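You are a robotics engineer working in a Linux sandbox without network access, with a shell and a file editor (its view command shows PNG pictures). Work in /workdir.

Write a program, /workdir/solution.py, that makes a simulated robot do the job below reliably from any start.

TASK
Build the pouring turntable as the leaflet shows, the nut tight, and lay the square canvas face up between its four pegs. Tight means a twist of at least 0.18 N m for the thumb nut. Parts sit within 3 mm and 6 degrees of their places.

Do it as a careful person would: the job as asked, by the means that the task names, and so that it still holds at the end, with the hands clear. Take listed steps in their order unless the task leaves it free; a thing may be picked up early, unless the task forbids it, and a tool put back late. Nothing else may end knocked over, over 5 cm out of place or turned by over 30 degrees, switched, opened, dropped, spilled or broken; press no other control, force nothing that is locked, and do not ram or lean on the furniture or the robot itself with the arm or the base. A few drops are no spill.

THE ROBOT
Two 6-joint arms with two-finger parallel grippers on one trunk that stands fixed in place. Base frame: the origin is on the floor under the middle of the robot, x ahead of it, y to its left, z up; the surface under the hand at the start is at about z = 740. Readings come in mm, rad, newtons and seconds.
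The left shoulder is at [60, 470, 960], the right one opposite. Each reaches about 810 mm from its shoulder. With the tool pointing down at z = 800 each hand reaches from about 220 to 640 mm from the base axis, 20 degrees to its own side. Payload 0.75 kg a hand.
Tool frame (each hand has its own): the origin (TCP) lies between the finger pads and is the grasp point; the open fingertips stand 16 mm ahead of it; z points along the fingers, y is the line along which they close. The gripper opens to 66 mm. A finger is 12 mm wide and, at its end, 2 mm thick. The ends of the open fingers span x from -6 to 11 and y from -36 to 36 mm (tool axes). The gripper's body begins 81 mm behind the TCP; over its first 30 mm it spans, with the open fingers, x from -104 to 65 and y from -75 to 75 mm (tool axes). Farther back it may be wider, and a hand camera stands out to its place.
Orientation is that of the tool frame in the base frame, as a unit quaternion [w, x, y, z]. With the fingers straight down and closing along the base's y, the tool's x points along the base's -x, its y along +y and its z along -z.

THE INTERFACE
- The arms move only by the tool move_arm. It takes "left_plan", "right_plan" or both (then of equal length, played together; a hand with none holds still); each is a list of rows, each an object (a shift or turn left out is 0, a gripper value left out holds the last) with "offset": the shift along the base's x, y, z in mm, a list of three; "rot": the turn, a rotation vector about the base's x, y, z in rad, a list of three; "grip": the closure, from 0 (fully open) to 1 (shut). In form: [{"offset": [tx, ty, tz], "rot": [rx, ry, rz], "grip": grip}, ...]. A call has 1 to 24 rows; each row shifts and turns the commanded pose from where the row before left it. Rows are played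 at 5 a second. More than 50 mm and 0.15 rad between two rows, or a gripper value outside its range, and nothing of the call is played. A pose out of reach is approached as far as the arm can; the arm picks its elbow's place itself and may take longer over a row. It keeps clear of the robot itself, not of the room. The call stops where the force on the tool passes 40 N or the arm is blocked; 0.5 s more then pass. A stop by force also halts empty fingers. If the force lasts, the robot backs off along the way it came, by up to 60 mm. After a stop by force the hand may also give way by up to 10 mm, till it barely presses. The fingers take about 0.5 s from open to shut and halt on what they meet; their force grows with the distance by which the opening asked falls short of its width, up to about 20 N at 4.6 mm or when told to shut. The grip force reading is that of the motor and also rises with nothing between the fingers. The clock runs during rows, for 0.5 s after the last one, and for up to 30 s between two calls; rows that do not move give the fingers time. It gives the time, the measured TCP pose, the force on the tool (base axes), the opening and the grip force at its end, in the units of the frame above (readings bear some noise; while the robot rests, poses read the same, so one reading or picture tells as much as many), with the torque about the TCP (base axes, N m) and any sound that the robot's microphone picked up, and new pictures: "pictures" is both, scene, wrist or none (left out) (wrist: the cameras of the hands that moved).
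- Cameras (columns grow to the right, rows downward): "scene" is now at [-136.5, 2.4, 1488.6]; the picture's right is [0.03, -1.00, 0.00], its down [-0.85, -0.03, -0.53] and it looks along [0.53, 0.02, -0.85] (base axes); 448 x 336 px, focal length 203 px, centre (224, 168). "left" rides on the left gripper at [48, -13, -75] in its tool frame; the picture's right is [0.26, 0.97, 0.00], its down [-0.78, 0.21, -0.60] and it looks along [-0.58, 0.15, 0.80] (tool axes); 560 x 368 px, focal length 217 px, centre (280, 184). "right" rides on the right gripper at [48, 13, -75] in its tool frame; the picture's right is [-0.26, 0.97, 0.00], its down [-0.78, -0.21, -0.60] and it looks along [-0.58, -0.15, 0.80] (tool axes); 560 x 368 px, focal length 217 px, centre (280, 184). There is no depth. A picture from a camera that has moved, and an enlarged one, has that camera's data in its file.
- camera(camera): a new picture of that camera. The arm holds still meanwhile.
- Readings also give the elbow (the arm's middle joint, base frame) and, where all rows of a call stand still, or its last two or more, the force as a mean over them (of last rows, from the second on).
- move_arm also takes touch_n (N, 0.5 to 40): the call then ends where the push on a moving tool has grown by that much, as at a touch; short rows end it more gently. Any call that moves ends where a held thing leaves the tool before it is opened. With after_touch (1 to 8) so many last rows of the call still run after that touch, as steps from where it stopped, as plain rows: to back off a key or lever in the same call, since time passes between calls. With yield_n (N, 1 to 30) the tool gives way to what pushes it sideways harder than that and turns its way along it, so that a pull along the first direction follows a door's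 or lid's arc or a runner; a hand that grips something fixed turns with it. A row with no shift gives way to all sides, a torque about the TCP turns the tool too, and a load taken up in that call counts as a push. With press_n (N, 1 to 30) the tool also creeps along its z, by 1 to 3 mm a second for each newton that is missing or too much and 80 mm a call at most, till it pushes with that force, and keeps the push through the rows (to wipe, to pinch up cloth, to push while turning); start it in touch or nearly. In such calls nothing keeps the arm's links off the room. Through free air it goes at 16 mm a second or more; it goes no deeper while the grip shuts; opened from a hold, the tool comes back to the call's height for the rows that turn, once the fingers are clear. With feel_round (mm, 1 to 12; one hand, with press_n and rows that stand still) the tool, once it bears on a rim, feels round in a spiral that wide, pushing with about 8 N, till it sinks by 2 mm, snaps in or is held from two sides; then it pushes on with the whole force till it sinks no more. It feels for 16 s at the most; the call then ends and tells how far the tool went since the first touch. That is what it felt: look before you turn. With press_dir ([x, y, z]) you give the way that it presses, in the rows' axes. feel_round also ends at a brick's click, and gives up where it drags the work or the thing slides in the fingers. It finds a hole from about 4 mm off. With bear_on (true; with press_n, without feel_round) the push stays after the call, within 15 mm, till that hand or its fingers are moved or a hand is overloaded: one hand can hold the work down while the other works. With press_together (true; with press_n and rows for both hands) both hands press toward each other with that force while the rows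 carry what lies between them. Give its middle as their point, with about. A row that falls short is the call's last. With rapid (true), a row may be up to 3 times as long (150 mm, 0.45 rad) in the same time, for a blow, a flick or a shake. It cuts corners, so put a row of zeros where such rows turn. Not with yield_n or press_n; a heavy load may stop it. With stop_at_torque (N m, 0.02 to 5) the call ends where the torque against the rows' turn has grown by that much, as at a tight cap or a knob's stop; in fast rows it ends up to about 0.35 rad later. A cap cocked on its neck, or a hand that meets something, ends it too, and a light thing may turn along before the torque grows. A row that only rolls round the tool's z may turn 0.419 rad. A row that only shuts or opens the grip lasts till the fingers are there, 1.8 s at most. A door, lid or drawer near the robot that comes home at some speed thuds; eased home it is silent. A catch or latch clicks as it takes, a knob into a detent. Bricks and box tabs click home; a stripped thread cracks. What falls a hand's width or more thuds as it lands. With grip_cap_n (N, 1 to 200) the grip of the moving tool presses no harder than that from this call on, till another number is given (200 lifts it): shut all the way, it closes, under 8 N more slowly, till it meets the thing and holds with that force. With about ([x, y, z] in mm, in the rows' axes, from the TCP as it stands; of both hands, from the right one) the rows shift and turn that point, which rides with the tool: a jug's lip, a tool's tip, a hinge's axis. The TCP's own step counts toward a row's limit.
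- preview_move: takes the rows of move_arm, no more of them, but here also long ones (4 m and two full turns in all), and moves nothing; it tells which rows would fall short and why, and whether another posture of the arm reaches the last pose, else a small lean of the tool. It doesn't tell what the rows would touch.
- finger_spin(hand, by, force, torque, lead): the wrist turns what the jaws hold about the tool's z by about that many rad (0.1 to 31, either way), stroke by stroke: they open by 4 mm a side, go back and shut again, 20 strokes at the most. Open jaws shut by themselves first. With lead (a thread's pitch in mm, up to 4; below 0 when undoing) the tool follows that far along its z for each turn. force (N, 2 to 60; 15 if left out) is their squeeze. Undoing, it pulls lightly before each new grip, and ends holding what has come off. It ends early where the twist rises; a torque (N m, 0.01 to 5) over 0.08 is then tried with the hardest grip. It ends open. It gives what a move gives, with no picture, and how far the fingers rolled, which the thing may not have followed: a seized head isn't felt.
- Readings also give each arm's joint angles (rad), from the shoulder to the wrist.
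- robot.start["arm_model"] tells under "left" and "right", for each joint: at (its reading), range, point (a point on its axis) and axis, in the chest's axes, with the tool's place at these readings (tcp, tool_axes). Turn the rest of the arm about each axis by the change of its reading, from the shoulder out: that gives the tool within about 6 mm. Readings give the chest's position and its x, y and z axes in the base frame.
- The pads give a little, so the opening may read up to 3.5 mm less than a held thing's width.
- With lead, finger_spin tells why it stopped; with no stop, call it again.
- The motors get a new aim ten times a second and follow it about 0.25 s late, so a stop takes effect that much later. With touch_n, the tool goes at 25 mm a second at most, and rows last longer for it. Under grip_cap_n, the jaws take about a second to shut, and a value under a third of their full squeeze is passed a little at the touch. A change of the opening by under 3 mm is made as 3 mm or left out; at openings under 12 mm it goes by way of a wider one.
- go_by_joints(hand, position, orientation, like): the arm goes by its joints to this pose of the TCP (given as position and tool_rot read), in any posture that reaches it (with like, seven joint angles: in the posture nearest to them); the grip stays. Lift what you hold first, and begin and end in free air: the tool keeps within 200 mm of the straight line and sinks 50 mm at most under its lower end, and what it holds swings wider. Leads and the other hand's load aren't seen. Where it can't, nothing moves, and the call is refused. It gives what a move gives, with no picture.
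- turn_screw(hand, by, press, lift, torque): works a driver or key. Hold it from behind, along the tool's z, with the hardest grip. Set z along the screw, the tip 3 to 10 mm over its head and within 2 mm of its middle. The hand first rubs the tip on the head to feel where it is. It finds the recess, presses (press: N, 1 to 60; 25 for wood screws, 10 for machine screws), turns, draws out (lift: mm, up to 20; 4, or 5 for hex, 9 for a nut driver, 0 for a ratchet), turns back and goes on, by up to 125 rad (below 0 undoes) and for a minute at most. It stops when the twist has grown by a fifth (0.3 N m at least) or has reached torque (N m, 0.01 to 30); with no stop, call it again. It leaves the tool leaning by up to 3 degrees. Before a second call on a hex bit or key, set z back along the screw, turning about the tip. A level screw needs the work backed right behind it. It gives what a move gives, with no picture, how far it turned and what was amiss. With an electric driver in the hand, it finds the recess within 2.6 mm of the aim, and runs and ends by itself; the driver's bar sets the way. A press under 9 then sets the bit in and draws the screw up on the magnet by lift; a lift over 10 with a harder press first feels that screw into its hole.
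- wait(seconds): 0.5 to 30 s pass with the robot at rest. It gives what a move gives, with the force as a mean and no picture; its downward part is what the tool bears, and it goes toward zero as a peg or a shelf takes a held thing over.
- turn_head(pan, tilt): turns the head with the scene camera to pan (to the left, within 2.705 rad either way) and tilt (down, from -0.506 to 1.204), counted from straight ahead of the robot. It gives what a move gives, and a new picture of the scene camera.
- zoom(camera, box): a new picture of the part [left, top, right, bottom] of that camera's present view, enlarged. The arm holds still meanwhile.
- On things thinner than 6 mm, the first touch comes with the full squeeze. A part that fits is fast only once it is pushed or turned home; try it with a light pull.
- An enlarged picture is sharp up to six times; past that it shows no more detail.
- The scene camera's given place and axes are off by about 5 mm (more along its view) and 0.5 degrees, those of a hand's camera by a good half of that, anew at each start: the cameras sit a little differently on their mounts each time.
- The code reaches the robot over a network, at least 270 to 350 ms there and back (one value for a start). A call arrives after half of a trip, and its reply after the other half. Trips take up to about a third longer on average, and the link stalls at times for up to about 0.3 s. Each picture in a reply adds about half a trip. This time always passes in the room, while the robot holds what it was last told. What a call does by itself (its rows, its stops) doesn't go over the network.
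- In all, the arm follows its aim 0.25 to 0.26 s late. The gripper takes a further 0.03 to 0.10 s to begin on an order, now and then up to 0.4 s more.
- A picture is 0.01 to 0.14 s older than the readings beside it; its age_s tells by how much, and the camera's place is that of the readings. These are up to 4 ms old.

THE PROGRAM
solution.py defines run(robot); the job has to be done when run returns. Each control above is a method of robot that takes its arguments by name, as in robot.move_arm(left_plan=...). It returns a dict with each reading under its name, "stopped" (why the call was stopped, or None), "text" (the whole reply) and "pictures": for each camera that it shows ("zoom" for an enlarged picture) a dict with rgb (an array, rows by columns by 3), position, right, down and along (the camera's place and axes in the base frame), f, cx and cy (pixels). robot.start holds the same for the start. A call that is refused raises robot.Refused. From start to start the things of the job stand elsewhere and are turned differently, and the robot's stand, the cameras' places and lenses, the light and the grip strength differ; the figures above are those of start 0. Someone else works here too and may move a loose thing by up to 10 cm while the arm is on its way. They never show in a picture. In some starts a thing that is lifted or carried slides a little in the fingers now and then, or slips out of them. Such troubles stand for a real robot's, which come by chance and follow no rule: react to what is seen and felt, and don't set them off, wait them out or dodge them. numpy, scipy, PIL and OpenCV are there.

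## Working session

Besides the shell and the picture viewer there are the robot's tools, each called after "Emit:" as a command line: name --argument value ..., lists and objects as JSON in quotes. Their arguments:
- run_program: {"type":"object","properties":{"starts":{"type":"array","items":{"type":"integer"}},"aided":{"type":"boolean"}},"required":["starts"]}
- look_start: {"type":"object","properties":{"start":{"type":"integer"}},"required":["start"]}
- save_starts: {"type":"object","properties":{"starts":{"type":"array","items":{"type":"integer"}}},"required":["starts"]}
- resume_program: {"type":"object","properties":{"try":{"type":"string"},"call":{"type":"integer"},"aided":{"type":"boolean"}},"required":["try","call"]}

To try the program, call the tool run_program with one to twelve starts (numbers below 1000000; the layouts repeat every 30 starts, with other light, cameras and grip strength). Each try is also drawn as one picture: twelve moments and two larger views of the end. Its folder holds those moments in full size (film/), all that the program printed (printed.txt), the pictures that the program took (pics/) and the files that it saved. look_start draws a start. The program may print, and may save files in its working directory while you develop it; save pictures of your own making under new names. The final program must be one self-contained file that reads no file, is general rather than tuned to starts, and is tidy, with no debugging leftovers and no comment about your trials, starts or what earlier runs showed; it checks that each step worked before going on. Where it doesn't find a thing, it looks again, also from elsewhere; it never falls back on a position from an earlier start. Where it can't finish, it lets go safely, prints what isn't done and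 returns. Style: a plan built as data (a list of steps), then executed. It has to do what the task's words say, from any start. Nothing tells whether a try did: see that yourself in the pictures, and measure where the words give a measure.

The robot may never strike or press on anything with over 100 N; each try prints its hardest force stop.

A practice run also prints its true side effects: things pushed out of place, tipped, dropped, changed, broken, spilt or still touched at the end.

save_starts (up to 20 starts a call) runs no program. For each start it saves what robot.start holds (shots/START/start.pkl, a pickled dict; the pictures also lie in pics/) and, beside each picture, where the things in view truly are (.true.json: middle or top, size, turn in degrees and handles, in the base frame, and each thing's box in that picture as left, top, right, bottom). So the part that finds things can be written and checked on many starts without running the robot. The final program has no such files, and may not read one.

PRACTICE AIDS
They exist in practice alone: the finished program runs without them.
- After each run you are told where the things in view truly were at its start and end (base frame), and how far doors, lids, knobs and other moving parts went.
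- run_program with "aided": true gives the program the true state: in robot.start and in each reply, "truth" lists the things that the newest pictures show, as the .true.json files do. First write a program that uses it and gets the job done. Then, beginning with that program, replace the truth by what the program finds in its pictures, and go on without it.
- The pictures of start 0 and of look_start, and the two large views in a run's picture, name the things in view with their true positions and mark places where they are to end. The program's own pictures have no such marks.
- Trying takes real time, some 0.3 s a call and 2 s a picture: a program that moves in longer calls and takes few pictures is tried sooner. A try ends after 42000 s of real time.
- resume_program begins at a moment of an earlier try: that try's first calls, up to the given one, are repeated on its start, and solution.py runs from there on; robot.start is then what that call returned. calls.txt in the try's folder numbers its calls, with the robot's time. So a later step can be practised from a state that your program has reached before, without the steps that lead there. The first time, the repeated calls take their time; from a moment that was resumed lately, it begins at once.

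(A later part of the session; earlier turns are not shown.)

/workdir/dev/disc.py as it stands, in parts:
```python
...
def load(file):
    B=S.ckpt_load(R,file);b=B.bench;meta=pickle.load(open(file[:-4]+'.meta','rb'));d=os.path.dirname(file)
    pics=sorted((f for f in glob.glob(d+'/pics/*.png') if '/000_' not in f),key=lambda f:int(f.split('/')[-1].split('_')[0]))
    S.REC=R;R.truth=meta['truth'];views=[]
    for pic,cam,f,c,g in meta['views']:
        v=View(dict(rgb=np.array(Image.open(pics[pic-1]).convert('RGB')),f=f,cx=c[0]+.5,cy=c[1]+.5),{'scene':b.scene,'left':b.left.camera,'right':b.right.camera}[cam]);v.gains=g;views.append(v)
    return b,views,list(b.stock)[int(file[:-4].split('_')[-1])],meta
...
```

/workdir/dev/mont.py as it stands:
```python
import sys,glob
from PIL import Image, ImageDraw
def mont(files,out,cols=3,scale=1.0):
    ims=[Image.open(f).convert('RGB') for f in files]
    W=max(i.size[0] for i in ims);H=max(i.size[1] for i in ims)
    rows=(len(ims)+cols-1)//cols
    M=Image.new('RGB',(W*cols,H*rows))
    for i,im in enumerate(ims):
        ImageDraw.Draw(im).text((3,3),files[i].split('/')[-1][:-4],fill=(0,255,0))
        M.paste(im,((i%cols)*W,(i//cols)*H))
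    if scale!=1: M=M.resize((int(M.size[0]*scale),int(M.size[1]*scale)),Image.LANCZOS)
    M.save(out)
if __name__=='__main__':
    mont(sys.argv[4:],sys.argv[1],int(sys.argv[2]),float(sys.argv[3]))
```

```bash
cd /workdir && cat src/85_skills.py
```

```text
# ---------------------------------------------------------------- working

NUT_TORQUE = 0.25                       # N m
STROKES, STROKE = 30, 2.75              # how many at the most; how far the wrist rolls to either side


class Builder:
    """The robot's skills at this bench."""

    def __init__(self, robot):
        self.robot, self.bench = robot, Bench(robot)
        self.world = self.bench.world
        self.threaded = False       # whether the nut's thread has taken on the stud

    # ------------------------------------------------------------ checking

    def see(self, hand, *things, close_up=False, covered=()):
        """Looks at things, twice if need be, and fails if one is not where it should be.

        The hub and the foot, and any hidden part of the turntable, may fail so long as another part is made out.
        Those given as covered may fail if they are mostly hidden.
        """
        for holder in self.bench.hands:
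            if holder.held in things:
                self.check_grip(holder)
                pads = inverse(holder.held.local) @ pose(t=PAD)
                self.world.loosen(holder.held, [0.3, 0, 0.3, 0.003, 0.01, 0.003], pads)
        things = covered + things
        wanted = list(dict.fromkeys(one for thing in things for one in (thing.root, thing)))
        views = []
        for zoomed in (close_up, not close_up):
            matches = self.bench.look(hand, *wanted, close_up=zoomed)
            views.append(self.bench.view)
            made_out = {thing.root for thing, match in matches.items() if match}
            excused = lambda thing: (matches[thing].seen < 0.4 and (thing in covered or thing.root in made_out)
                                     or thing.name in ("hub", "foot") and thing.root in made_out)
            lost = [thing for thing in things if not (matches[thing] or excused(thing))]
            if not lost:
                return matches
        for thing in lost:
            if thing.parent is None or (thing.name in ("peg", "nut") and thing.root is not thing):
                self.bench.decoys.append((thing.name, thing.pose))
                rolled = thing.parent is None and self.bench.stop_rolling(hand, thing)
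                self.bench.lose(thing)
                self.bench.discover([] if rolled else views, thing)
        raise Trouble(f"the {lost[0].name} is not where it should be")

    @staticmethod
    def grips(hand):
        return -5 < hand.arm.gap - held_width(hand.held, hand.hold) < 2

    def check_grip(self, hand):
        if not self.grips(hand):
            raise Trouble(f"the {hand.held.name} is not in the fingers")

    def gauge(self, hand, thing, seat, yaws):
        """How high a thing stands in its seat, by a close look at it; None if it is not there."""
        keyed, middle = bool(thing.shape.period), shift(z=thing.shape.face[2] / 2)
        spread = [0.3, 0.3, 2, 0.02 + 0.05 * keyed, 0.02 + 0.03 * keyed, 0.05 * keyed]
        guesses = [seat.place @ shift(z=z) @ turn_z(yaw) for z in np.arange(0, seat.depth + 2, 3) for yaw in yaws
                   if z > seat.depth - 5 or seat.admits(yaw)]
        doubt = [3, 3, 5, 0.03 + 0.05 * keyed, 0.03 + 0.03 * keyed, 0.1 * keyed]
        self.world.put(thing, seat.base, guesses[0], doubt, middle)
        try:
            self.see(hand, seat.base)
            self.bench.look(hand, thing, close_up=True)
        finally:
            self.bench.forget(thing)
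        scores = []
        for guess in guesses:
            self.world.put(thing, seat.base, guess, spread, middle)
            match = self.world.fit(self.bench.view, thing, spread, commit=False)
            scores.append(match.score * bool(match))
        if max(scores) < 0.45:
            dlog('   gauge', thing.name, np.array(scores[:12]), 'NONE', tr(thing.name))
            self.bench.forget(thing)
            return None
        self.world.put(thing, seat.base, guesses[np.argmax(np.array(scores) > max(scores) - 0.025)], spread, middle)
        self.world.fit(self.bench.view, thing, spread)
        dlog('   gauge', thing.name, np.array(scores[:12]), seat.miss(thing), _err(thing))
        return seat.miss(thing)[2]

    def find_in_seat(self, name, seat):
        """After a mishap: how high a part that was lost, or was let go there, stands in its seat; else None."""
        suspects = [thing for thing in self.bench.all(name) if not thing.known or apart(thing.pose, seat.pose) < 10]
        thing = max(suspects, key=lambda thing: thing.known, default=None)
        if thing is None or any(hand.held for hand in self.bench.hands):
            return None
        self.world.put(thing, seat.base, seat.place, np.zeros(6))
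        try:
            hand = self.bench.watch([thing], 110 + thing.shape.radius, self.bench.hands)
        finally:
            self.bench.forget(thing)
        height = self.gauge(hand, thing, seat, np.arange(0, thing.shape.period, 0.1) if thing.shape.period else [0])
        if height is None:
            self.bench.discover([self.bench.view], thing)
            if thing.known and apart(thing.pose, seat.pose) < 3 and tilt(thing.pose) < 0.2:
                self.world.hand_over(thing, seat.base)
                return seat.miss(thing)[2]
        return height

    # ------------------------------------------------------------ taking and putting

    def approach(self, hand, thing, hold, gap, way=UP):
        """Brings the open hand down to a hold on a thing, by sight."""
        goal = lambda height: pose(t=height * way) @ thing.pose @ hold
        self.bench.make_way(hand)
        self.bench.travel(hand, goal(40), gap)
        self.see(hand, thing)
        hand.hover(goal(32))
        hand.go(goal(11))
        hand.hover(goal(8))
        self.see(hand, covered=(thing,))
        self.bench.suspects.add(thing)
        *aside, sunk = hand.settle(goal(0))
        dlog('   left', np.r_[aside, sunk])
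        if math.hypot(*aside) > 3 or sunk < -2.5:
            raise Trouble(f"the {hand.side} hand does not get to the {thing.name}")
        if hand.arm.force[2] > 11:
            hand.arm.relax()

    def slip_in(self, hand, thing, hold, gap):
        """Brings the open hand to a hold on a thing from the side, by sight."""
        goal = lambda distance: backed_off(thing.pose @ hold, distance)
        self.bench.travel(hand, shift(z=25) @ goal(55), gap)
        self.see(hand, thing)
        hand.go(goal(48))
        hand.hover(goal(42))
        self.see(hand, thing)
        self.bench.suspects.add(thing)
        hand.go(goal(4))
        hand.hover(goal(0))

    def seize(self, move):
        """Grips a thing from above."""
        hand, thing = move.hand, move.thing
        self.approach(hand, thing, move.hold, GRIPS[thing.name].opening, move.way)
        if thing.name == "washer" and not self.bench.is_on_rib(thing.pose):
            hand.touch_down()
        off = apply(inverse(hand.tool.pose), apply(thing.pose @ move.hold, PAD)) - PAD
        self.grasp(move, shift(off[0], 0, off[2]), [0.8, 0.25, 0.6, 0.01, 0.03, 0.01])

    def pick(self, move):
        self.seize(move)
        move.hand.rise(35, move.way)
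        self.check_grip(move.hand)

    def grasp(self, move, off, spread, askew=0):
        """Shuts the fingers on a thing; askew is how much wider than itself it may at first hold them."""
        hand, thing = move.hand, move.thing
        hand.set_gap(0)
        if not -5 < hand.arm.gap - held_width(thing, move.hold) < 2 + askew:
            hand.set_gap(max(hand.arm.gap + 10, GRIPS[thing.name].opening))
            raise Trouble(f"the {thing.name} is not between the fingers")
        hand.held, hand.hold = thing, move.hold
        self.world.put(thing, hand.tool, off @ inverse(move.hold), spread, move.hold @ pose(t=PAD))

    def aim(self, hand, seat):
        """Gives the tool's pose, as a function of the height at which the held thing is over its seat."""
        thing = hand.held
        cost, turn = plan_put(hand, thing, inverse(thing.local), seat, hand.arm.q)
        if math.isinf(cost):
            raise Trouble(f"the {thing.name} cannot be put down as it is held")
        return lambda height: shift(z=height) @ seat.pose @ turn @ inverse(thing.local)

    def lower(self, hand, seat, glide):
        """Lowers the held thing into its seat step by step; False if it meets something on the way.

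        glide is the upward force that the arm's friction shows on a free way down.
        """
        offset = lambda: seat.pose[:3, 3] - hand.held.pose[:3, 3]
        heights = [-offset()[2]]
        dlog('   lower', round(glide))
        while heights[-1] > seat.drop + 0.6:
            inside = heights[-1] < seat.depth - 4
            hand.trim(offset() * (0.3 if inside else 0.8), min(heights[-1] - seat.drop + 0.5, 5 if inside else 2.5))
            heights.append(-offset()[2])
            LOG[-1] += f' | {heights[-1]:.1f} e{np.linalg.norm(offset()[:2]):.1f} F{hand.arm.force[2]:.0f}'
            stuck = lambda steps, progress: len(heights) > steps and heights[-1 - steps] - heights[-1] < progress
            if hand.arm.force[2] > glide + (2 if stuck(1, 0.3) else 4.5) or stuck(5, 2):
                return heights[-1] < seat.home
        return True

    def insert(self, hand, seat, tries=4):
        """Carries the held thing to its seat and lowers it in."""
        thing, goal = hand.held, self.aim(hand, seat)
        both = [thing] if seat.base is None else [seat.base, thing]
        self.bench.make_way(hand)
        self.bench.travel(hand, goal(seat.depth + 30))
        for again in range(tries):
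            if again:
                hand.rise(seat.depth + 30 - seat.miss(thing)[2])
            self.see(hand, *both, close_up=True)
            if np.linalg.norm(step_between(hand.tool.pose, goal(0))[3:]) > 0.2:     # it sits askew in the fingers
                dlog('   askew', step_between(hand.tool.pose, goal(0)))
                goal = self.aim(hand, seat)
                self.bench.travel(hand, goal(seat.depth + 30))
                self.see(hand, *both, close_up=True)
            hand.go(goal(seat.depth + 12))
            glide = max(hand.arm.force[2], 1.0)
            hand.hover(goal(seat.depth + 10))
            self.see(hand, *both, close_up=True)
            hand.settle(goal(seat.depth + 3), 0.6)
            went_in = self.lower(hand, seat, glide)
            if not went_in and seat.leeway and self.hangs_on(hand, seat):
                return
            if not went_in and seat.base is not None:
                hand.feel_in()
                dlog('   felt', seat.miss(thing))
                went_in = self.lower(hand, seat, glide) or seat.miss(thing)[2] < seat.home + seat.leeway
            self.bench.let_spin(0.02)
            if went_in and seat.push:
                went_in = self.has_entered(hand, seat)
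                if went_in and self.push_home(hand, seat, goal(0), seat.push) < 3.5:
                    return
            if went_in:
                self.see(hand, *both)
                *aside, height = seat.miss(thing)
                dlog('   miss', seat.miss(thing))
                caught = height < seat.depth - 1 or seat.base is None
                if height < seat.home + seat.leeway + 0.5 and math.hypot(*aside) < (3 if caught else 1.3):
                    return
        raise Trouble(f"the {thing.name} does not go into its place")

    def hangs_on(self, hand, seat):
        """Whether the held washer has the stud's tip in its bore, so that it will slide down once it is let go."""
        self.see(hand, seat.base, hand.held, close_up=True)
        *aside, height = seat.miss(hand.held)
        dlog('   hangs', seat.miss(hand.held), _err(hand.held))
        return height < seat.depth + 0.5 and math.hypot(*aside) < 1.1

    def has_entered(self, hand, seat):
        """Whether the held peg has begun to go in, rather than tipped the turntable by standing on the rim."""
        self.world.loosen(self.bench["hub"], [0, 0, 0.5, 0.04, 0.04, 0])
        try:
            self.see(hand, seat.base, hand.held)
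            dlog('   entered', seat.miss(hand.held), 'tilt %.2f rotor %.3f' % (tilt(inverse(seat.pose) @ hand.held.pose), tilt(seat.pose)))
            return seat.miss(hand.held)[2] < seat.depth - 2.5 and tilt(inverse(seat.pose) @ hand.held.pose) < 0.2
        finally:
            self.bench.level_turntable()

    def push_home(self, hand, seat, goal, force):
        """Pushes a part into a tight seat, following the seat as it gives; gives how far it stays out."""
        given = seat.pose @ seat.give
        short = hand.push(given @ inverse(seat.pose) @ goal, -force * given[:3, 2])
        self.bench.level_turntable()
        return short

    def seat_in(self, thing, seat):
        """Takes a thing to be right in its seat, turned as it is."""
        keyed = bool(thing.shape.period)
        turn = turn_z(keyed * heading(inverse(seat.pose) @ thing.pose))
        if seat.base is None:
            self.world.put(thing, None, shift(*seat.miss(thing)[:2] @ seat.place[:2, :2].T) @ seat.place @ turn,
                           [3, 3, 0.3, 0.003, 0.003, 0.03 * keyed])
        else:
            self.world.put(thing, seat.base, seat.place @ turn, [0.2, 0.2, 2, 0.004, 0.004, 0.02 * keyed])

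    def let_go(self, hand, seat):
        thing = hand.held
        hand.arm.relax()
        hand.set_gap(held_width(thing, hand.hold) + PLAY_IN_GRIP)
        hand.held = None
        self.seat_in(thing, seat)

    def is_down(self, hand, thing, seat, slack=2.0):
        """Whether a part lies right down in its seat."""
        height = self.gauge(hand, thing, seat, [heading(inverse(seat.pose) @ thing.pose) * bool(thing.shape.period)])
        if height is not None and height < slack:
            self.world.pin(thing, 2, seat.place[2, 3], 0.15)
            return True
        return False

    def put(self, hand, seat):
        """Puts the held thing into its seat, and checks from above that it lies there."""
        thing = hand.held
        self.insert(hand, seat)
        self.let_go(hand, seat)
        hand.rise(seat.depth + 25)
        if seat.base is None:
            self.see(hand, thing)
        else:
            self.confirm(hand, thing, seat)

    def confirm(self, hand, thing, seat):
        """Makes sure that a part lies right down in its seat."""
        if not self.is_down(hand, thing, seat, seat.slack):
            height = self.find_in_seat(thing.name, seat)
            if height is None or height > seat.depth - 2:
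                raise Trouble(f"the {thing.name} did not stay in its place")
            if height > seat.slack:
                self.press_down(self.bench.occupant(thing.name, seat), seat)

    def press_down(self, thing, seat):
        """Pushes down a part that hangs in its seat, with a fingertip on either side of its middle."""
        dlog('press down')
        self.seat_in(thing, seat)
        hand, hold = plan_press(self.bench, thing, seat)
        self.approach(hand, seat.base, seat.place @ shift(z=seat.depth + 4) @ hold, PRESS_GAP)
< truncated lines 300-359 >
...    move = plan_move(self.bench, thing, thing.pose, seat, leans, turns_beside(thing, giver.hold), 2 * BARELY)
        if move is None:
            raise Trouble(f"the {thing.name} cannot be taken over")
        dlog('pass', meeting[:3, 3], giver.arm.q, round(move.cost, 2))
        self.seize(move)
        giver.held = None
        giver.arm.relax()
        giver.set_gap(GRIPS[thing.name].opening)
        giver.go(giver.tool.pose @ shift(z=-45))
        giver.gripper.makes_way = True
        taker.go(shift(0, 110 * taker.sign, 30) @ taker.tool.pose)
        self.bench.make_way(taker)
        self.check_grip(taker)
        return taker

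    def lay_flat(self, arm):
        """Lays a cross arm that stands on its edge, or lies awkwardly among things, flat on the bare table; if it can."""
        move = arm.name in ARMS and plan_rescue(self.bench, arm)
        if not move:
            return False
        hand, hold = move.hand, move.hold
        dlog('rescue', hand.side, round(move.cost, 2), hold[:3, 3], (arm.pose @ hold)[:3, 2], move.way)
        self.approach(hand, arm, hold, GRIPS[arm.name].opening, move.way)
        hand.set_gap(0)     # it rolls till the fingers lie on its faces or on its edges
        roll = wrap(math.pi / 2 * (hand.arm.gap < 21) - math.atan2(hold[2, 1], hold[1, 1]), math.pi)
        dlog('   rolled', hand.arm.gap, roll)
        self.grasp(replace(move, hold=rolled(roll) @ hold), pose(), np.zeros(6), askew=3)
        hand.rise(45, move.way)
        self.set_down(hand)
        self.bench.follow_leads()
        return True

    def drag_out(self, arm, seat):
        """Draws a cross arm that has no room for a grip round it to a better place, if it can."""
        drag = arm.name in ARMS and math.sin(tilt(arm.pose)) < 0.1 and plan_drag(self.bench, arm, seat)
        if not drag:
            return False
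        hand, hold, way = drag
        dlog('drag', hand.side, way)
        self.approach(hand, arm, hold, 0)
        start = hand.tool.pose
        hand.nudge((0, 0, -4))
        hand.go(pose(t=way) @ hand.tool.pose, speed=5, **LIGHT_PRESS)
        hand.arm.relax()
        arm.local = pose(t=(hand.tool.pose[:3, 3] - start[:3, 3]) * (1, 1, 0)) @ arm.local
        self.world.loosen(arm, [4, 4, 0, 0, 0, 0.15])
        hand.rise(45)
        self.see(hand, arm)
        return True

    def relay(self, thing, seat, leans, twice=True):
        """Sets a thing down where it can be gripped anew for its seat, or else for such a place; if it can."""
        useful = []
        for stop in free_seats(self.bench, thing, seat.pose)[:55]:
            if plan_move(self.bench, thing, stop.pose, seat, leans):
                useful.append(stop)
                if move := plan_move(self.bench, thing, thing.pose, stop):
                    dlog('relay', move.hand.side, stop.pose[:2, 3], twice)
                    self.pick(move)
                    self.put(move.hand, stop)
                    return True
        return twice and bool(useful) and self.relay(thing, useful[0], LEANS, twice=False)

    # ------------------------------------------------------------ the steps' skills

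    def find_parts(self):
        self.bench.survey()
        if not self.bench["foot"].known:
            raise Trouble("no foot is to be found")

    def mount(self, name, seat):
        height = self.find_in_seat(name, seat)
        thing = self.bench.occupant(name, seat)
        if height is None:
            self.put(self.take(name, seat), seat)
        elif height > (2 if thing.shape.period else seat.depth - 2):
            self.world.hand_over(thing, None)
            self.put(self.take(name, seat), seat)
        elif height > seat.slack:
            self.press_down(thing, seat)

    def slide_foot(self, name, seat):
        """Slides the foot by its hub to where both hands can work on it."""
        foot, hub = seat.base, self.bench[name]
        for _ in range(3):
            shove = plan_shove(self.bench)
            if shove is None:
                return
            hand, hold, way = shove
            dlog('shove', hand.side, way)
            self.approach(hand, hub, hold, GRIPS[name].opening)
            start = hand.tool.pose
            try:
                hand.set_gap(0)
                hand.haul(pose(t=way) @ start)
                hand.arm.relax()
                hand.nudge((0, 0, min(0, start[2, 3] - hand.tool.pose[2, 3])))     # the hub rides up on the way
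            finally:
                hand.arm.relax()
                foot.local = pose(t=(hand.tool.pose[:3, 3] - start[:3, 3]) * (1, 1, 0)) @ foot.local
                self.world.loosen(foot, [4, 4, 0, 0, 0, 0])
                hand.set_gap(GRIPS[name].width)
                hand.arm.relax()
                hand.set_gap(hand.OPEN)
            hand.rise(45)
            self.see(hand, foot, hub)
            self.confirm(hand, hub, seat)

    def set_on_stud(self, name, seat):
        """Sets the nut on the tip of the stud. If it slides down instead of resting on the thread, it is turned over."""
        nut, start = self.bench[name], seat.place @ shift(z=seat.depth - 1)
        height = self.find_in_seat(name, seat)
        for _ in range(3):
            if height is not None and (self.threaded or height > 3.3):
                self.threaded = True
                return
            if height is not None:
                flipped = nut.pose @ shift(z=nut.shape.height) @ turn_y(math.pi)
                self.world.put(nut, None, flipped, [2, 2, 1, 0.01, 0.01, 0])
            self.threaded = False
            hand = self.take(name, seat, UPRIGHT)
            self.insert(hand, Seat(seat.base, start, depth=3, home=2.8, drop=-1), tries=1)
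            self.let_go(hand, Seat(seat.base, start))
            hand.rise(35)
            height = self.gauge(hand, nut, seat, [0])
            if height is None:
                raise Trouble("the nut does not stay on the stud")
        raise Trouble("the nut's thread does not take")

    def tighten(self, name, seat):
        """Screws the nut tight with one hand, while the other keeps the turntable still."""
        nut = self.bench[name]
        move, (arm, hold) = plan_tightening(self.bench)
        hand, helper = move.hand, self.bench.other(move.hand)
        dlog('tighten', hand.side, round(move.cost, 2))
        self.approach(helper, arm, hold, BRACE_GAP)
        helper.set_gap(GRIPS[arm.name].width + 8)
        helper.gripper.makes_way = False
        self.approach(hand, nut, move.hold, GRIPS[name].opening)
        twist = self.spin_tight(hand, nut, seat)
        hand.rise(35)
        if not self.is_down(hand, nut, seat):
            raise Trouble("the nut is not right down")
        print(f"The nut is tight at {twist:.2f} N m.")
        helper.gripper.makes_way = True
        helper.arm.relax()
        helper.set_gap(BRACE_GAP)
        self.bench.park(hand)
        helper.rise(40)
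        self.bench.level_turntable()
        arms = [self.bench[name] for name in ARMS]
        self.see(self.bench.watch(arms, 220, [helper]), *arms)
        self.bench.park(helper)

    def spin_tight(self, hand, nut, seat):
        """Turns the nut stroke by stroke till it takes the full twist; gives that twist."""
        (_, hold), = holds(nut, UPRIGHT)
        frictions = []
        for _ in range(STROKES):
            if seat.miss(hand.tool)[2] < 21:
                hand.rise(6)
            hand.roll(-STROKE)
            frictions.append(abs(hand.arm.twist))
            self.see(hand, nut, close_up=True)
            dlog('   nut', seat.miss(nut), tr('nut', 'hub', 'blue arm'), 'tool', seat.miss(hand.tool), 'friction %.2f' % frictions[-1])
            goal = pose(t=nut.pose[:3, 3]) @ turn_z(heading(hand.tool.pose @ inverse(hold))) @ hold
            hand.hover(shift(z=np.clip(hand.tool.pose[2, 3] - goal[2, 3], 1, 10)) @ goal, 2)
            hand.settle(goal, 0.6)
            height = seat.miss(nut)[2]
            twist = self.stroke(hand, height > 3, min(np.median(frictions), 0.2))
            hand.arm.relax()
            hand.set_gap(GRIPS["nut"].opening + 4)
            self.world.put(nut, seat.base, seat.place @ shift(z=max(0, height - 0.4)), [0.2, 0.2, 1, 0.005, 0.005, 0])
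            self.bench.let_spin(0.05)
            if twist >= NUT_TORQUE:
                return twist
        raise Trouble("the nut does not get tight")

    @staticmethod
    def stroke(hand, runs_free, friction):
        """Grips the nut and turns it till the wrist is at its end or the nut is tight.

        A nut that runs free is turned in one go and kept down on its thread, else part by part.
        Gives the lesser of the last two twists that the wrist bore beyond its own friction.
        """
        hand.set_gap(0)
        twists, part, options = [0, 0], *((2 * STROKE, LIGHT_PRESS) if runs_free else (0.42, {}))
        dlog('   stroke', hand.arm.gap, 'tool', hand.tool.pose[:3, 3])
        while hand.arm.gap > GRIPS["nut"].width - 5:
            if hand.arm.q[5] > STROKE - 0.1 or min(twists[-2:]) >= NUT_TORQUE:
                return min(twists[-2:])
            if hand.roll(min(STROKE, hand.arm.q[5] + (0.14 if twists[-1] > 0.6 * NUT_TORQUE else part)), **options):
                break
            twists.append(hand.arm.twist - friction)
            LOG[-1] += f' | {twists[-1]:.2f} g{hand.arm.gap} z{hand.tool.pose[2,3]:.1f}'
        raise Trouble("the nut is not between the fingers")

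    def take_canvas(self, seat):
        """Slips a hand over the canvas's edge and lifts it, with the other hand ready to watch its seat."""
        canvas = self.bench["canvas"]
        move, start = plan_canvas_move(self.bench, seat)
        hand = move.hand
        dlog('canvas', hand.side, round(move.cost, 2), start[:3, 3], start[:3, 2])
        self.slip_in(hand, canvas, start, hand.OPEN)
        level = shift(z=CANVAS_LIFT) @ canvas.pose @ move.hold
        self.bench.canvas_way = level, canvas.pose @ start
        self.grasp(move, np.eye(4), [3, 0.5, 4, 0.04, 0.06, 0.04], askew=15)
        hand.go(level, speed=6)
        self.check_grip(hand)
        return hand

    def lay_canvas(self, name, seat):
        """Lowers the canvas between the pegs, as seen by both hands' cameras, and draws the hand out from under it."""
        canvas, pegs = self.bench[name], self.bench.all("peg")
        height = self.find_in_seat(name, seat)
        if height is not None and height < 2 and seat.twist(canvas) < 0.07:
            return
        if height is not None:
            self.world.hand_over(canvas, None)
        if not canvas.known:
            raise Trouble("no canvas is to be found")
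        hand = next((hand for hand in self.bench.hands if hand.held), None) or plan_canvas_move(self.bench, seat)[0].hand
        watcher = self.bench.watch(pegs, 250, [self.bench.other(hand)])
        watcher.gripper.makes_way = False
        self.see(watcher, seat.base, *pegs, close_up=True)
        if not hand.held:
            hand = self.take_canvas(seat)
        goal = self.aim(hand, seat)
        self.bench.travel(hand, goal(seat.depth + 25))
        for height in (seat.depth + 20, seat.depth + 6, seat.depth + 4, 8, 2):
            self.see(watcher, canvas, close_up=True, covered=(seat.base,))
            self.see(hand, canvas, covered=(seat.base,))
            dlog('   canvas', seat.miss(canvas), round(tilt(canvas.pose), 3), round(seat.twist(canvas), 3), hand.arm.force, tr('canvas'))
            hand.hover(goal(height), 1.5)
        hand.nudge((0, 0, -3))
        self.see(watcher, canvas, close_up=True, covered=(seat.base,))
        dlog('   canvas', seat.miss(canvas), round(tilt(canvas.pose), 3), round(seat.twist(canvas), 3), hand.arm.force, tr('canvas'))
        self.let_go(hand, seat)
        self.world.loosen(canvas, [1, 1, 0, 0.01, 0.01, 0.02])
        hand.go(backed_off(hand.tool.pose, 50))
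        self.bench.park(hand)
        if not self.is_down(watcher, canvas, seat) or seat.twist(canvas) > 0.07:
            raise Trouble("the canvas is not right down")
        dlog('   canvas', seat.miss(canvas), round(tilt(canvas.pose), 3), round(seat.twist(canvas), 3), tr('canvas'))
        watcher.gripper.makes_way = True
        self.bench.park(watcher)

    # ------------------------------------------------------------ after a mishap

    def set_down(self, hand):
        """Puts the part that a hand holds on the bare table, by touch."""
        thing = hand.held
        self.world.put(thing, hand.tool, inverse(hand.hold), np.zeros(6))
        stops, rest = free_seats(self.bench, thing, hand.tool.pose), resting_pose(thing, hand.hold)
        if tilt(rest) > 0.1:
            stops = [Seat(None, stop.place @ turn @ rest, turns=[pose()]) for stop in stops for turn in HALF_TURNS]
        stop = next((stop for stop in stops if plan_put(hand, thing, inverse(thing.local), stop)[0] < BARELY), None)
        if stop is None:
            raise Trouble(f"there is no place to put the {thing.name} down")
        goal = self.aim(hand, stop)
        self.bench.travel(hand, goal(70))
        hand.go(goal(20 + 0.3 * thing.shape.radius))
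        self.lower(hand, stop, max(hand.arm.force[2], 1.0))
        self.let_go(hand, stop)
        hand.withdraw()
        self.bench.lose(thing)

    def put_canvas_back(self, hand):
        """Takes the canvas back by the way it came."""
        level, start = self.bench.canvas_way
        self.bench.travel(hand, level)
        hand.go(start, speed=6)
        hand.arm.relax()
        hand.set_gap(hand.OPEN)
        self.bench.lose(hand.held)
        hand.held = None
        hand.go(backed_off(start, 55))

    def is_caught(self, thing):
        """Whether a part is on the stud or in a hole, so that lifting it might cock it or lift the turntable."""
        x, y, z = apply(inverse(self.bench["hub"].pose), thing.pose[:3, 3])
        return (thing.name in ("washer", "nut") and math.hypot(x, y) < 4 and z < SHAPES["hub"].height + 3.5
                or thing.name == "peg" and abs(math.hypot(x, y) - HOLE_REACH) < 7 and 15 < z < 36)

    def clear_hands(self, keep=""):
        """Takes both hands out of the work. They put down what they hold, unless it is the part to keep."""
        for hand in self.bench.hands:
            hand.mishaps.append(hand.tool.pose)
            hand.arm.relax()
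            if hand.held and (hand.arm.gap < 3 or self.is_caught(hand.held)):
                self.bench.lose(hand.held)
                hand.held = None
            if not hand.held and hand.squeezing and hand.arm.gap >= 3:
                hand.set_gap(hand.arm.gap + 15)
            hand.withdraw()
            hand.gripper.makes_way = True
        self.bench.level_turntable()
        for hand in self.bench.hands:
            if hand.held and not (hand.held.name == keep and self.grips(hand)):
                self.bench.make_way(hand)
                (self.put_canvas_back if hand.held.name == "canvas" else self.set_down)(hand)
        self.bench.park_both()
```

```bash
cd /workdir/runs/108_start215/pics && python3 /workdir/dev/mont.py /workdir/pics/m215.png 3 0.85 486_right.png 490_right.png 499_zoom.png 502_zoom.png 516_right.png 522_right.png 527_right.png 528_zoom.png 534_left.png 535_zoom.png 543_zoom.png 544_zoom.png; sed -n 296,362p /workdir/src/85_skills.py
```

```text
        dlog('press down')
        self.seat_in(thing, seat)
        hand, hold = plan_press(self.bench, thing, seat)
        self.approach(hand, seat.base, seat.place @ shift(z=seat.depth + 4) @ hold, PRESS_GAP)
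        if seat.push:
            self.push_home(hand, seat, seat.pose @ hold, 1.3 * seat.push)
        else:
            hand.feel_in()
            self.bench.let_spin(0.05)
        hand.rise(seat.depth + 25)
        hand.set_gap(40)
        if not self.is_down(hand, thing, seat):
            raise Trouble(f"the {thing.name} is not right down")

    def take(self, name, seat, leans=LEANS):
        """Gets a thing of this name into a hand so that it can go into its seat; gives that hand."""
        hand = next((hand for hand in self.bench.hands if hand.held), None) or self.take_up(name, seat, leans)
        if hand.held.name != name:
            raise Trouble(f"the {hand.side} hand still holds the {hand.held.name}")
        return self.pass_over(hand, seat, leans) if lean_of(hand.hold) > 1 else hand

    def take_up(self, name, seat, leans):
        """Lifts the loose thing of this name that is easiest to bring to the seat; gives the hand."""
        examined, limit = [], BARELY
        for _ in range(6):
            loose = [thing for thing in self.bench.all(name) if thing.known and thing.parent is None]
            if not loose:
                raise Trouble(f"no {name} is to be found")
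            loose = list(filter(self.bench.is_on_turntable, loose)) or loose
            moves = [plan_move(self.bench, thing, thing.pose, seat, leans, limit=limit) for thing in loose]
            move = min(filter(None, moves), key=lambda move: move.cost + 3 * tilt(move.thing.pose), default=None)
            thing = move.thing if move else loose[0]
            may_be_tipped = name in TOPPLERS and not self.bench.in_block(thing) or self.bench.doubted.get(thing)
            if (may_be_tipped or not move and name in SMALL_PARTS) and thing not in examined:
                examined.append(thing)
                self.bench.examine(thing)
                continue
            if not move and tilt(thing.pose) > 0.4:
                move = plan_righting(self.bench, thing, seat, leans)
            if move:
                dlog('move', name, move.hand.side, round(move.cost, 2), 'lean', round(lean_of(move.hold), 2))
                self.pick(move)
                return move.hand
            if limit > BARELY:
                break
            if not (self.drag_out(thing, seat) or self.relay(thing, seat, leans) or self.lay_flat(thing)):
                limit = 3 * BARELY
        if self.bench.doubted.get(thing):
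            self.bench.decoys.append((name, thing.pose))
            self.bench.forget(thing)
        raise Trouble(f"the {name} cannot be brought to its place")

    def pass_over(self, giver, seat, leans):
        """Holds a tipped part upright for the other hand, which takes it from above; gives that hand."""
        thing, taker = giver.held, self.bench.other(giver)
        _, meeting = plan_meeting(self.bench, giver, thing, giver.hold, seat, leans)
        if meeting is None:
            raise Trouble(f"the {thing.name} cannot be passed to the other hand")
        self.see(giver, thing)
        self.bench.make_way(giver)
        self.bench.travel(giver, meeting @ inverse(thing.local))
        giver.hover(meeting @ inverse(thing.local))
        giver.gripper.makes_way = False
        move = plan_move(self.bench, thing, thing.pose, seat, leans, turns_beside(thing, giver.hold), 2 * BARELY)
        if move is None:
            raise Trouble(f"the {thing.name} cannot be taken over")
        dlog('pass', meeting[:3, 3], giver.arm.q, round(move.cost, 2))
```

View /workdir/pics/m215.png

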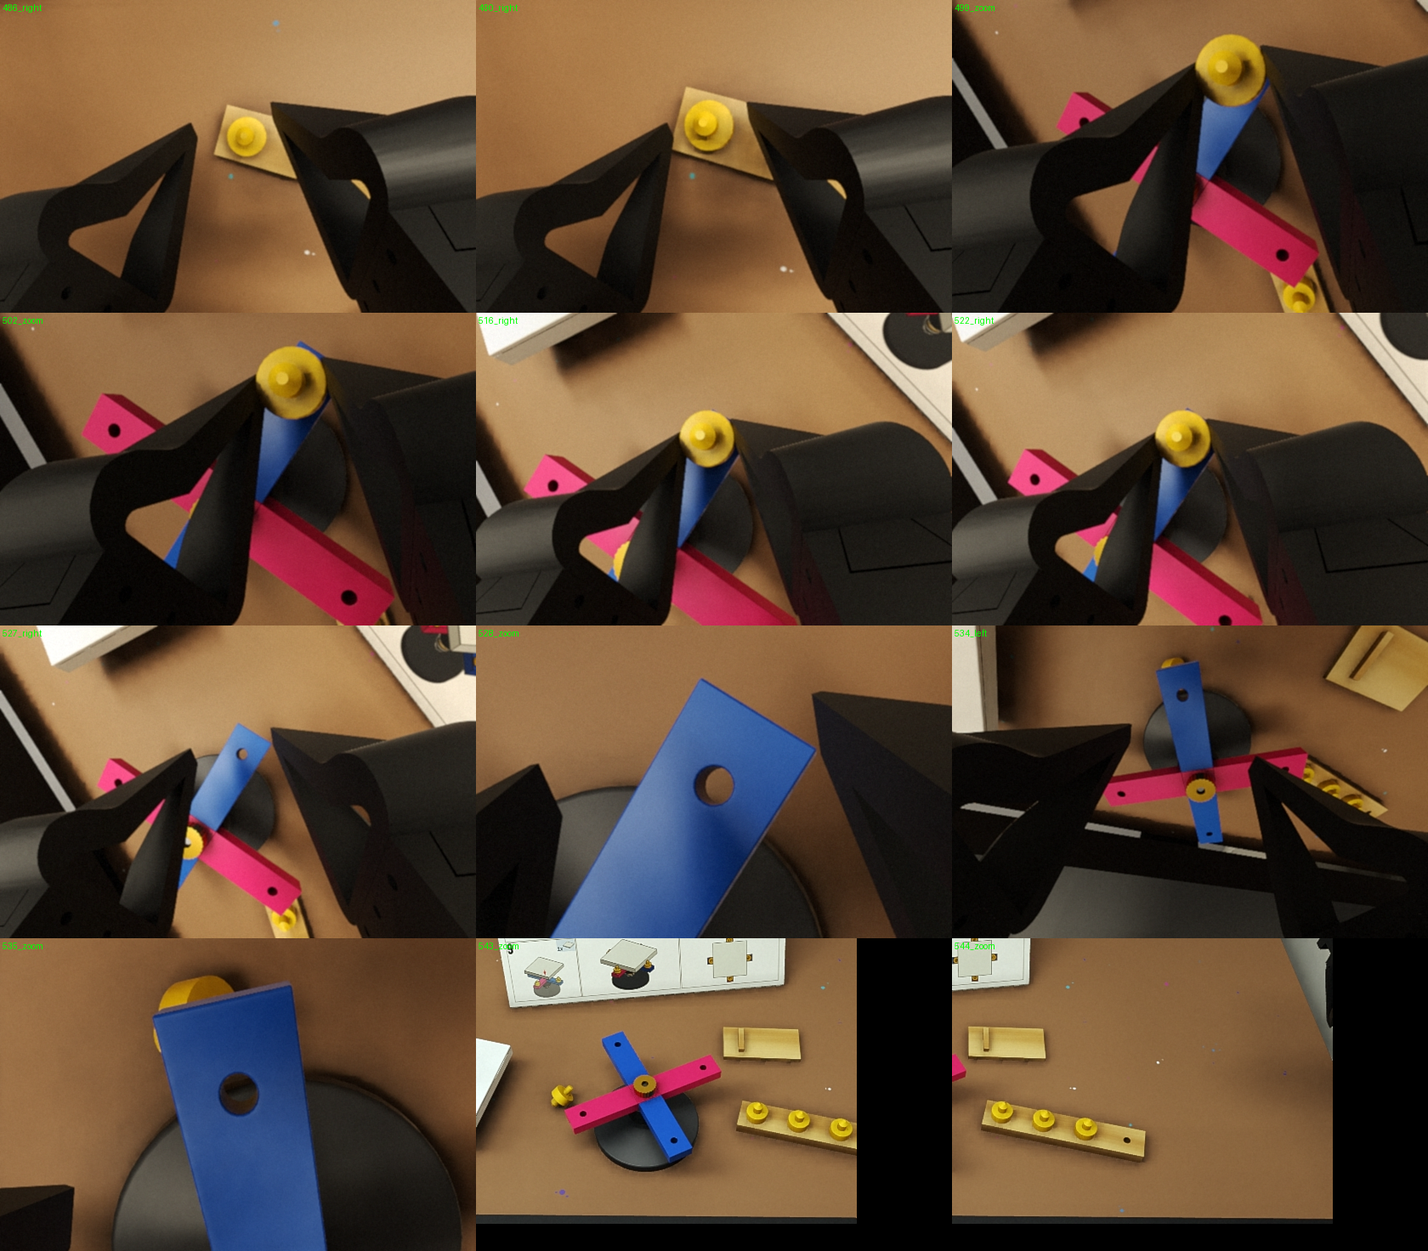

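```bash
cd /workdir/runs/108_start215/pics && python3 /workdir/dev/mont.py /workdir/pics/m215b.png 3 0.85 541_scene.png 542_zoom.png 546_left.png 548_left.png 549_left.png 550_zoom.png 552_left.png 555_left.png 558_left.png 560_left.png 563_left.png 565_left.png; python3 - <<'E'
import json,numpy as np
for n in ['486_right','490_right','499_zoom','502_zoom','516_right','522_right','527_right','528_zoom','534_left','546_left','552_left']:
    j=json.load(open(n+'.json'));print(n,{k:(np.round(v,3).tolist() if isinstance(v,list) else v) for k,v in j.items()})
E
```

```text
486_right {'position': [330.8, -264.6, 904.4], 'right': [-0.04, 0.992, -0.118], 'down': [0.999, 0.043, 0.021], 'along': [0.026, -0.117, -0.993], 'f': 217.4, 'cx': 280.0, 'cy': 184.0, 'age_s': 0.031}
490_right {'position': [335.2, -260.3, 875.5], 'right': [-0.047, 0.993, -0.111], 'down': [0.998, 0.05, 0.025], 'along': [0.03, -0.11, -0.994], 'f': 217.4, 'cx': 280.0, 'cy': 184.0, 'age_s': 0.04}
499_zoom {'position': [444.6, 48.2, 976.9], 'right': [0.829, -0.535, -0.161], 'down': [-0.531, -0.844, 0.072], 'along': [-0.174, 0.026, -0.984], 'f': 281.3, 'cx': 338.3, 'cy': 129.9, 'age_s': 0.026}
502_zoom {'position': [439.9, 46.3, 949.2], 'right': [0.838, -0.519, -0.168], 'down': [-0.516, -0.854, 0.065], 'along': [-0.178, 0.032, -0.984], 'f': 282.1, 'cx': 353.1, 'cy': 129.2, 'age_s': 0.032}
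516_right {'position': [440.2, 48.3, 933.7], 'right': [0.835, -0.525, -0.168], 'down': [-0.528, -0.849, 0.025], 'along': [-0.156, 0.068, -0.986], 'f': 217.4, 'cx': 280.0, 'cy': 184.0, 'age_s': 0.041}
522_right {'position': [450.8, 56.7, 934.3], 'right': [0.839, -0.504, -0.206], 'down': [-0.486, -0.864, 0.133], 'along': [-0.244, -0.012, -0.97], 'f': 217.4, 'cx': 280.0, 'cy': 184.0, 'age_s': 0.027}
527_right {'position': [448.5, 54.4, 967.1], 'right': [0.841, -0.501, -0.206], 'down': [-0.48, -0.865, 0.144], 'along': [-0.25, -0.022, -0.968], 'f': 217.4, 'cx': 280.0, 'cy': 184.0, 'age_s': 0.033}
528_zoom {'position': [448.5, 54.5, 967.5], 'right': [0.841, -0.5, -0.206], 'down': [-0.48, -0.865, 0.144], 'along': [-0.25, -0.022, -0.968], 'f': 750.4, 'cx': 264.3, 'cy': 300.3, 'age_s': 0.027}
534_left {'position': [460.2, 68.8, 969.8], 'right': [0.225, -0.974, -0.024], 'down': [-0.786, -0.196, 0.587], 'along': [-0.576, -0.113, -0.809], 'f': 217.4, 'cx': 280.0, 'cy': 184.0, 'age_s': 0.026}
546_left {'position': [370.1, 168.0, 872.5], 'right': [0.303, 0.953, 0.028], 'down': [0.767, -0.261, 0.586], 'along': [0.565, -0.156, -0.81], 'f': 217.4, 'cx': 280.0, 'cy': 184.0, 'age_s': 0.025}
552_left {'position': [310.3, 151.9, 990.4], 'right': [0.739, 0.673, 0.027], 'down': [0.538, -0.613, 0.578], 'along': [0.406, -0.413, -0.815], 'f': 217.4, 'cx': 280.0, 'cy': 184.0, 'age_s': 0.043}
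```

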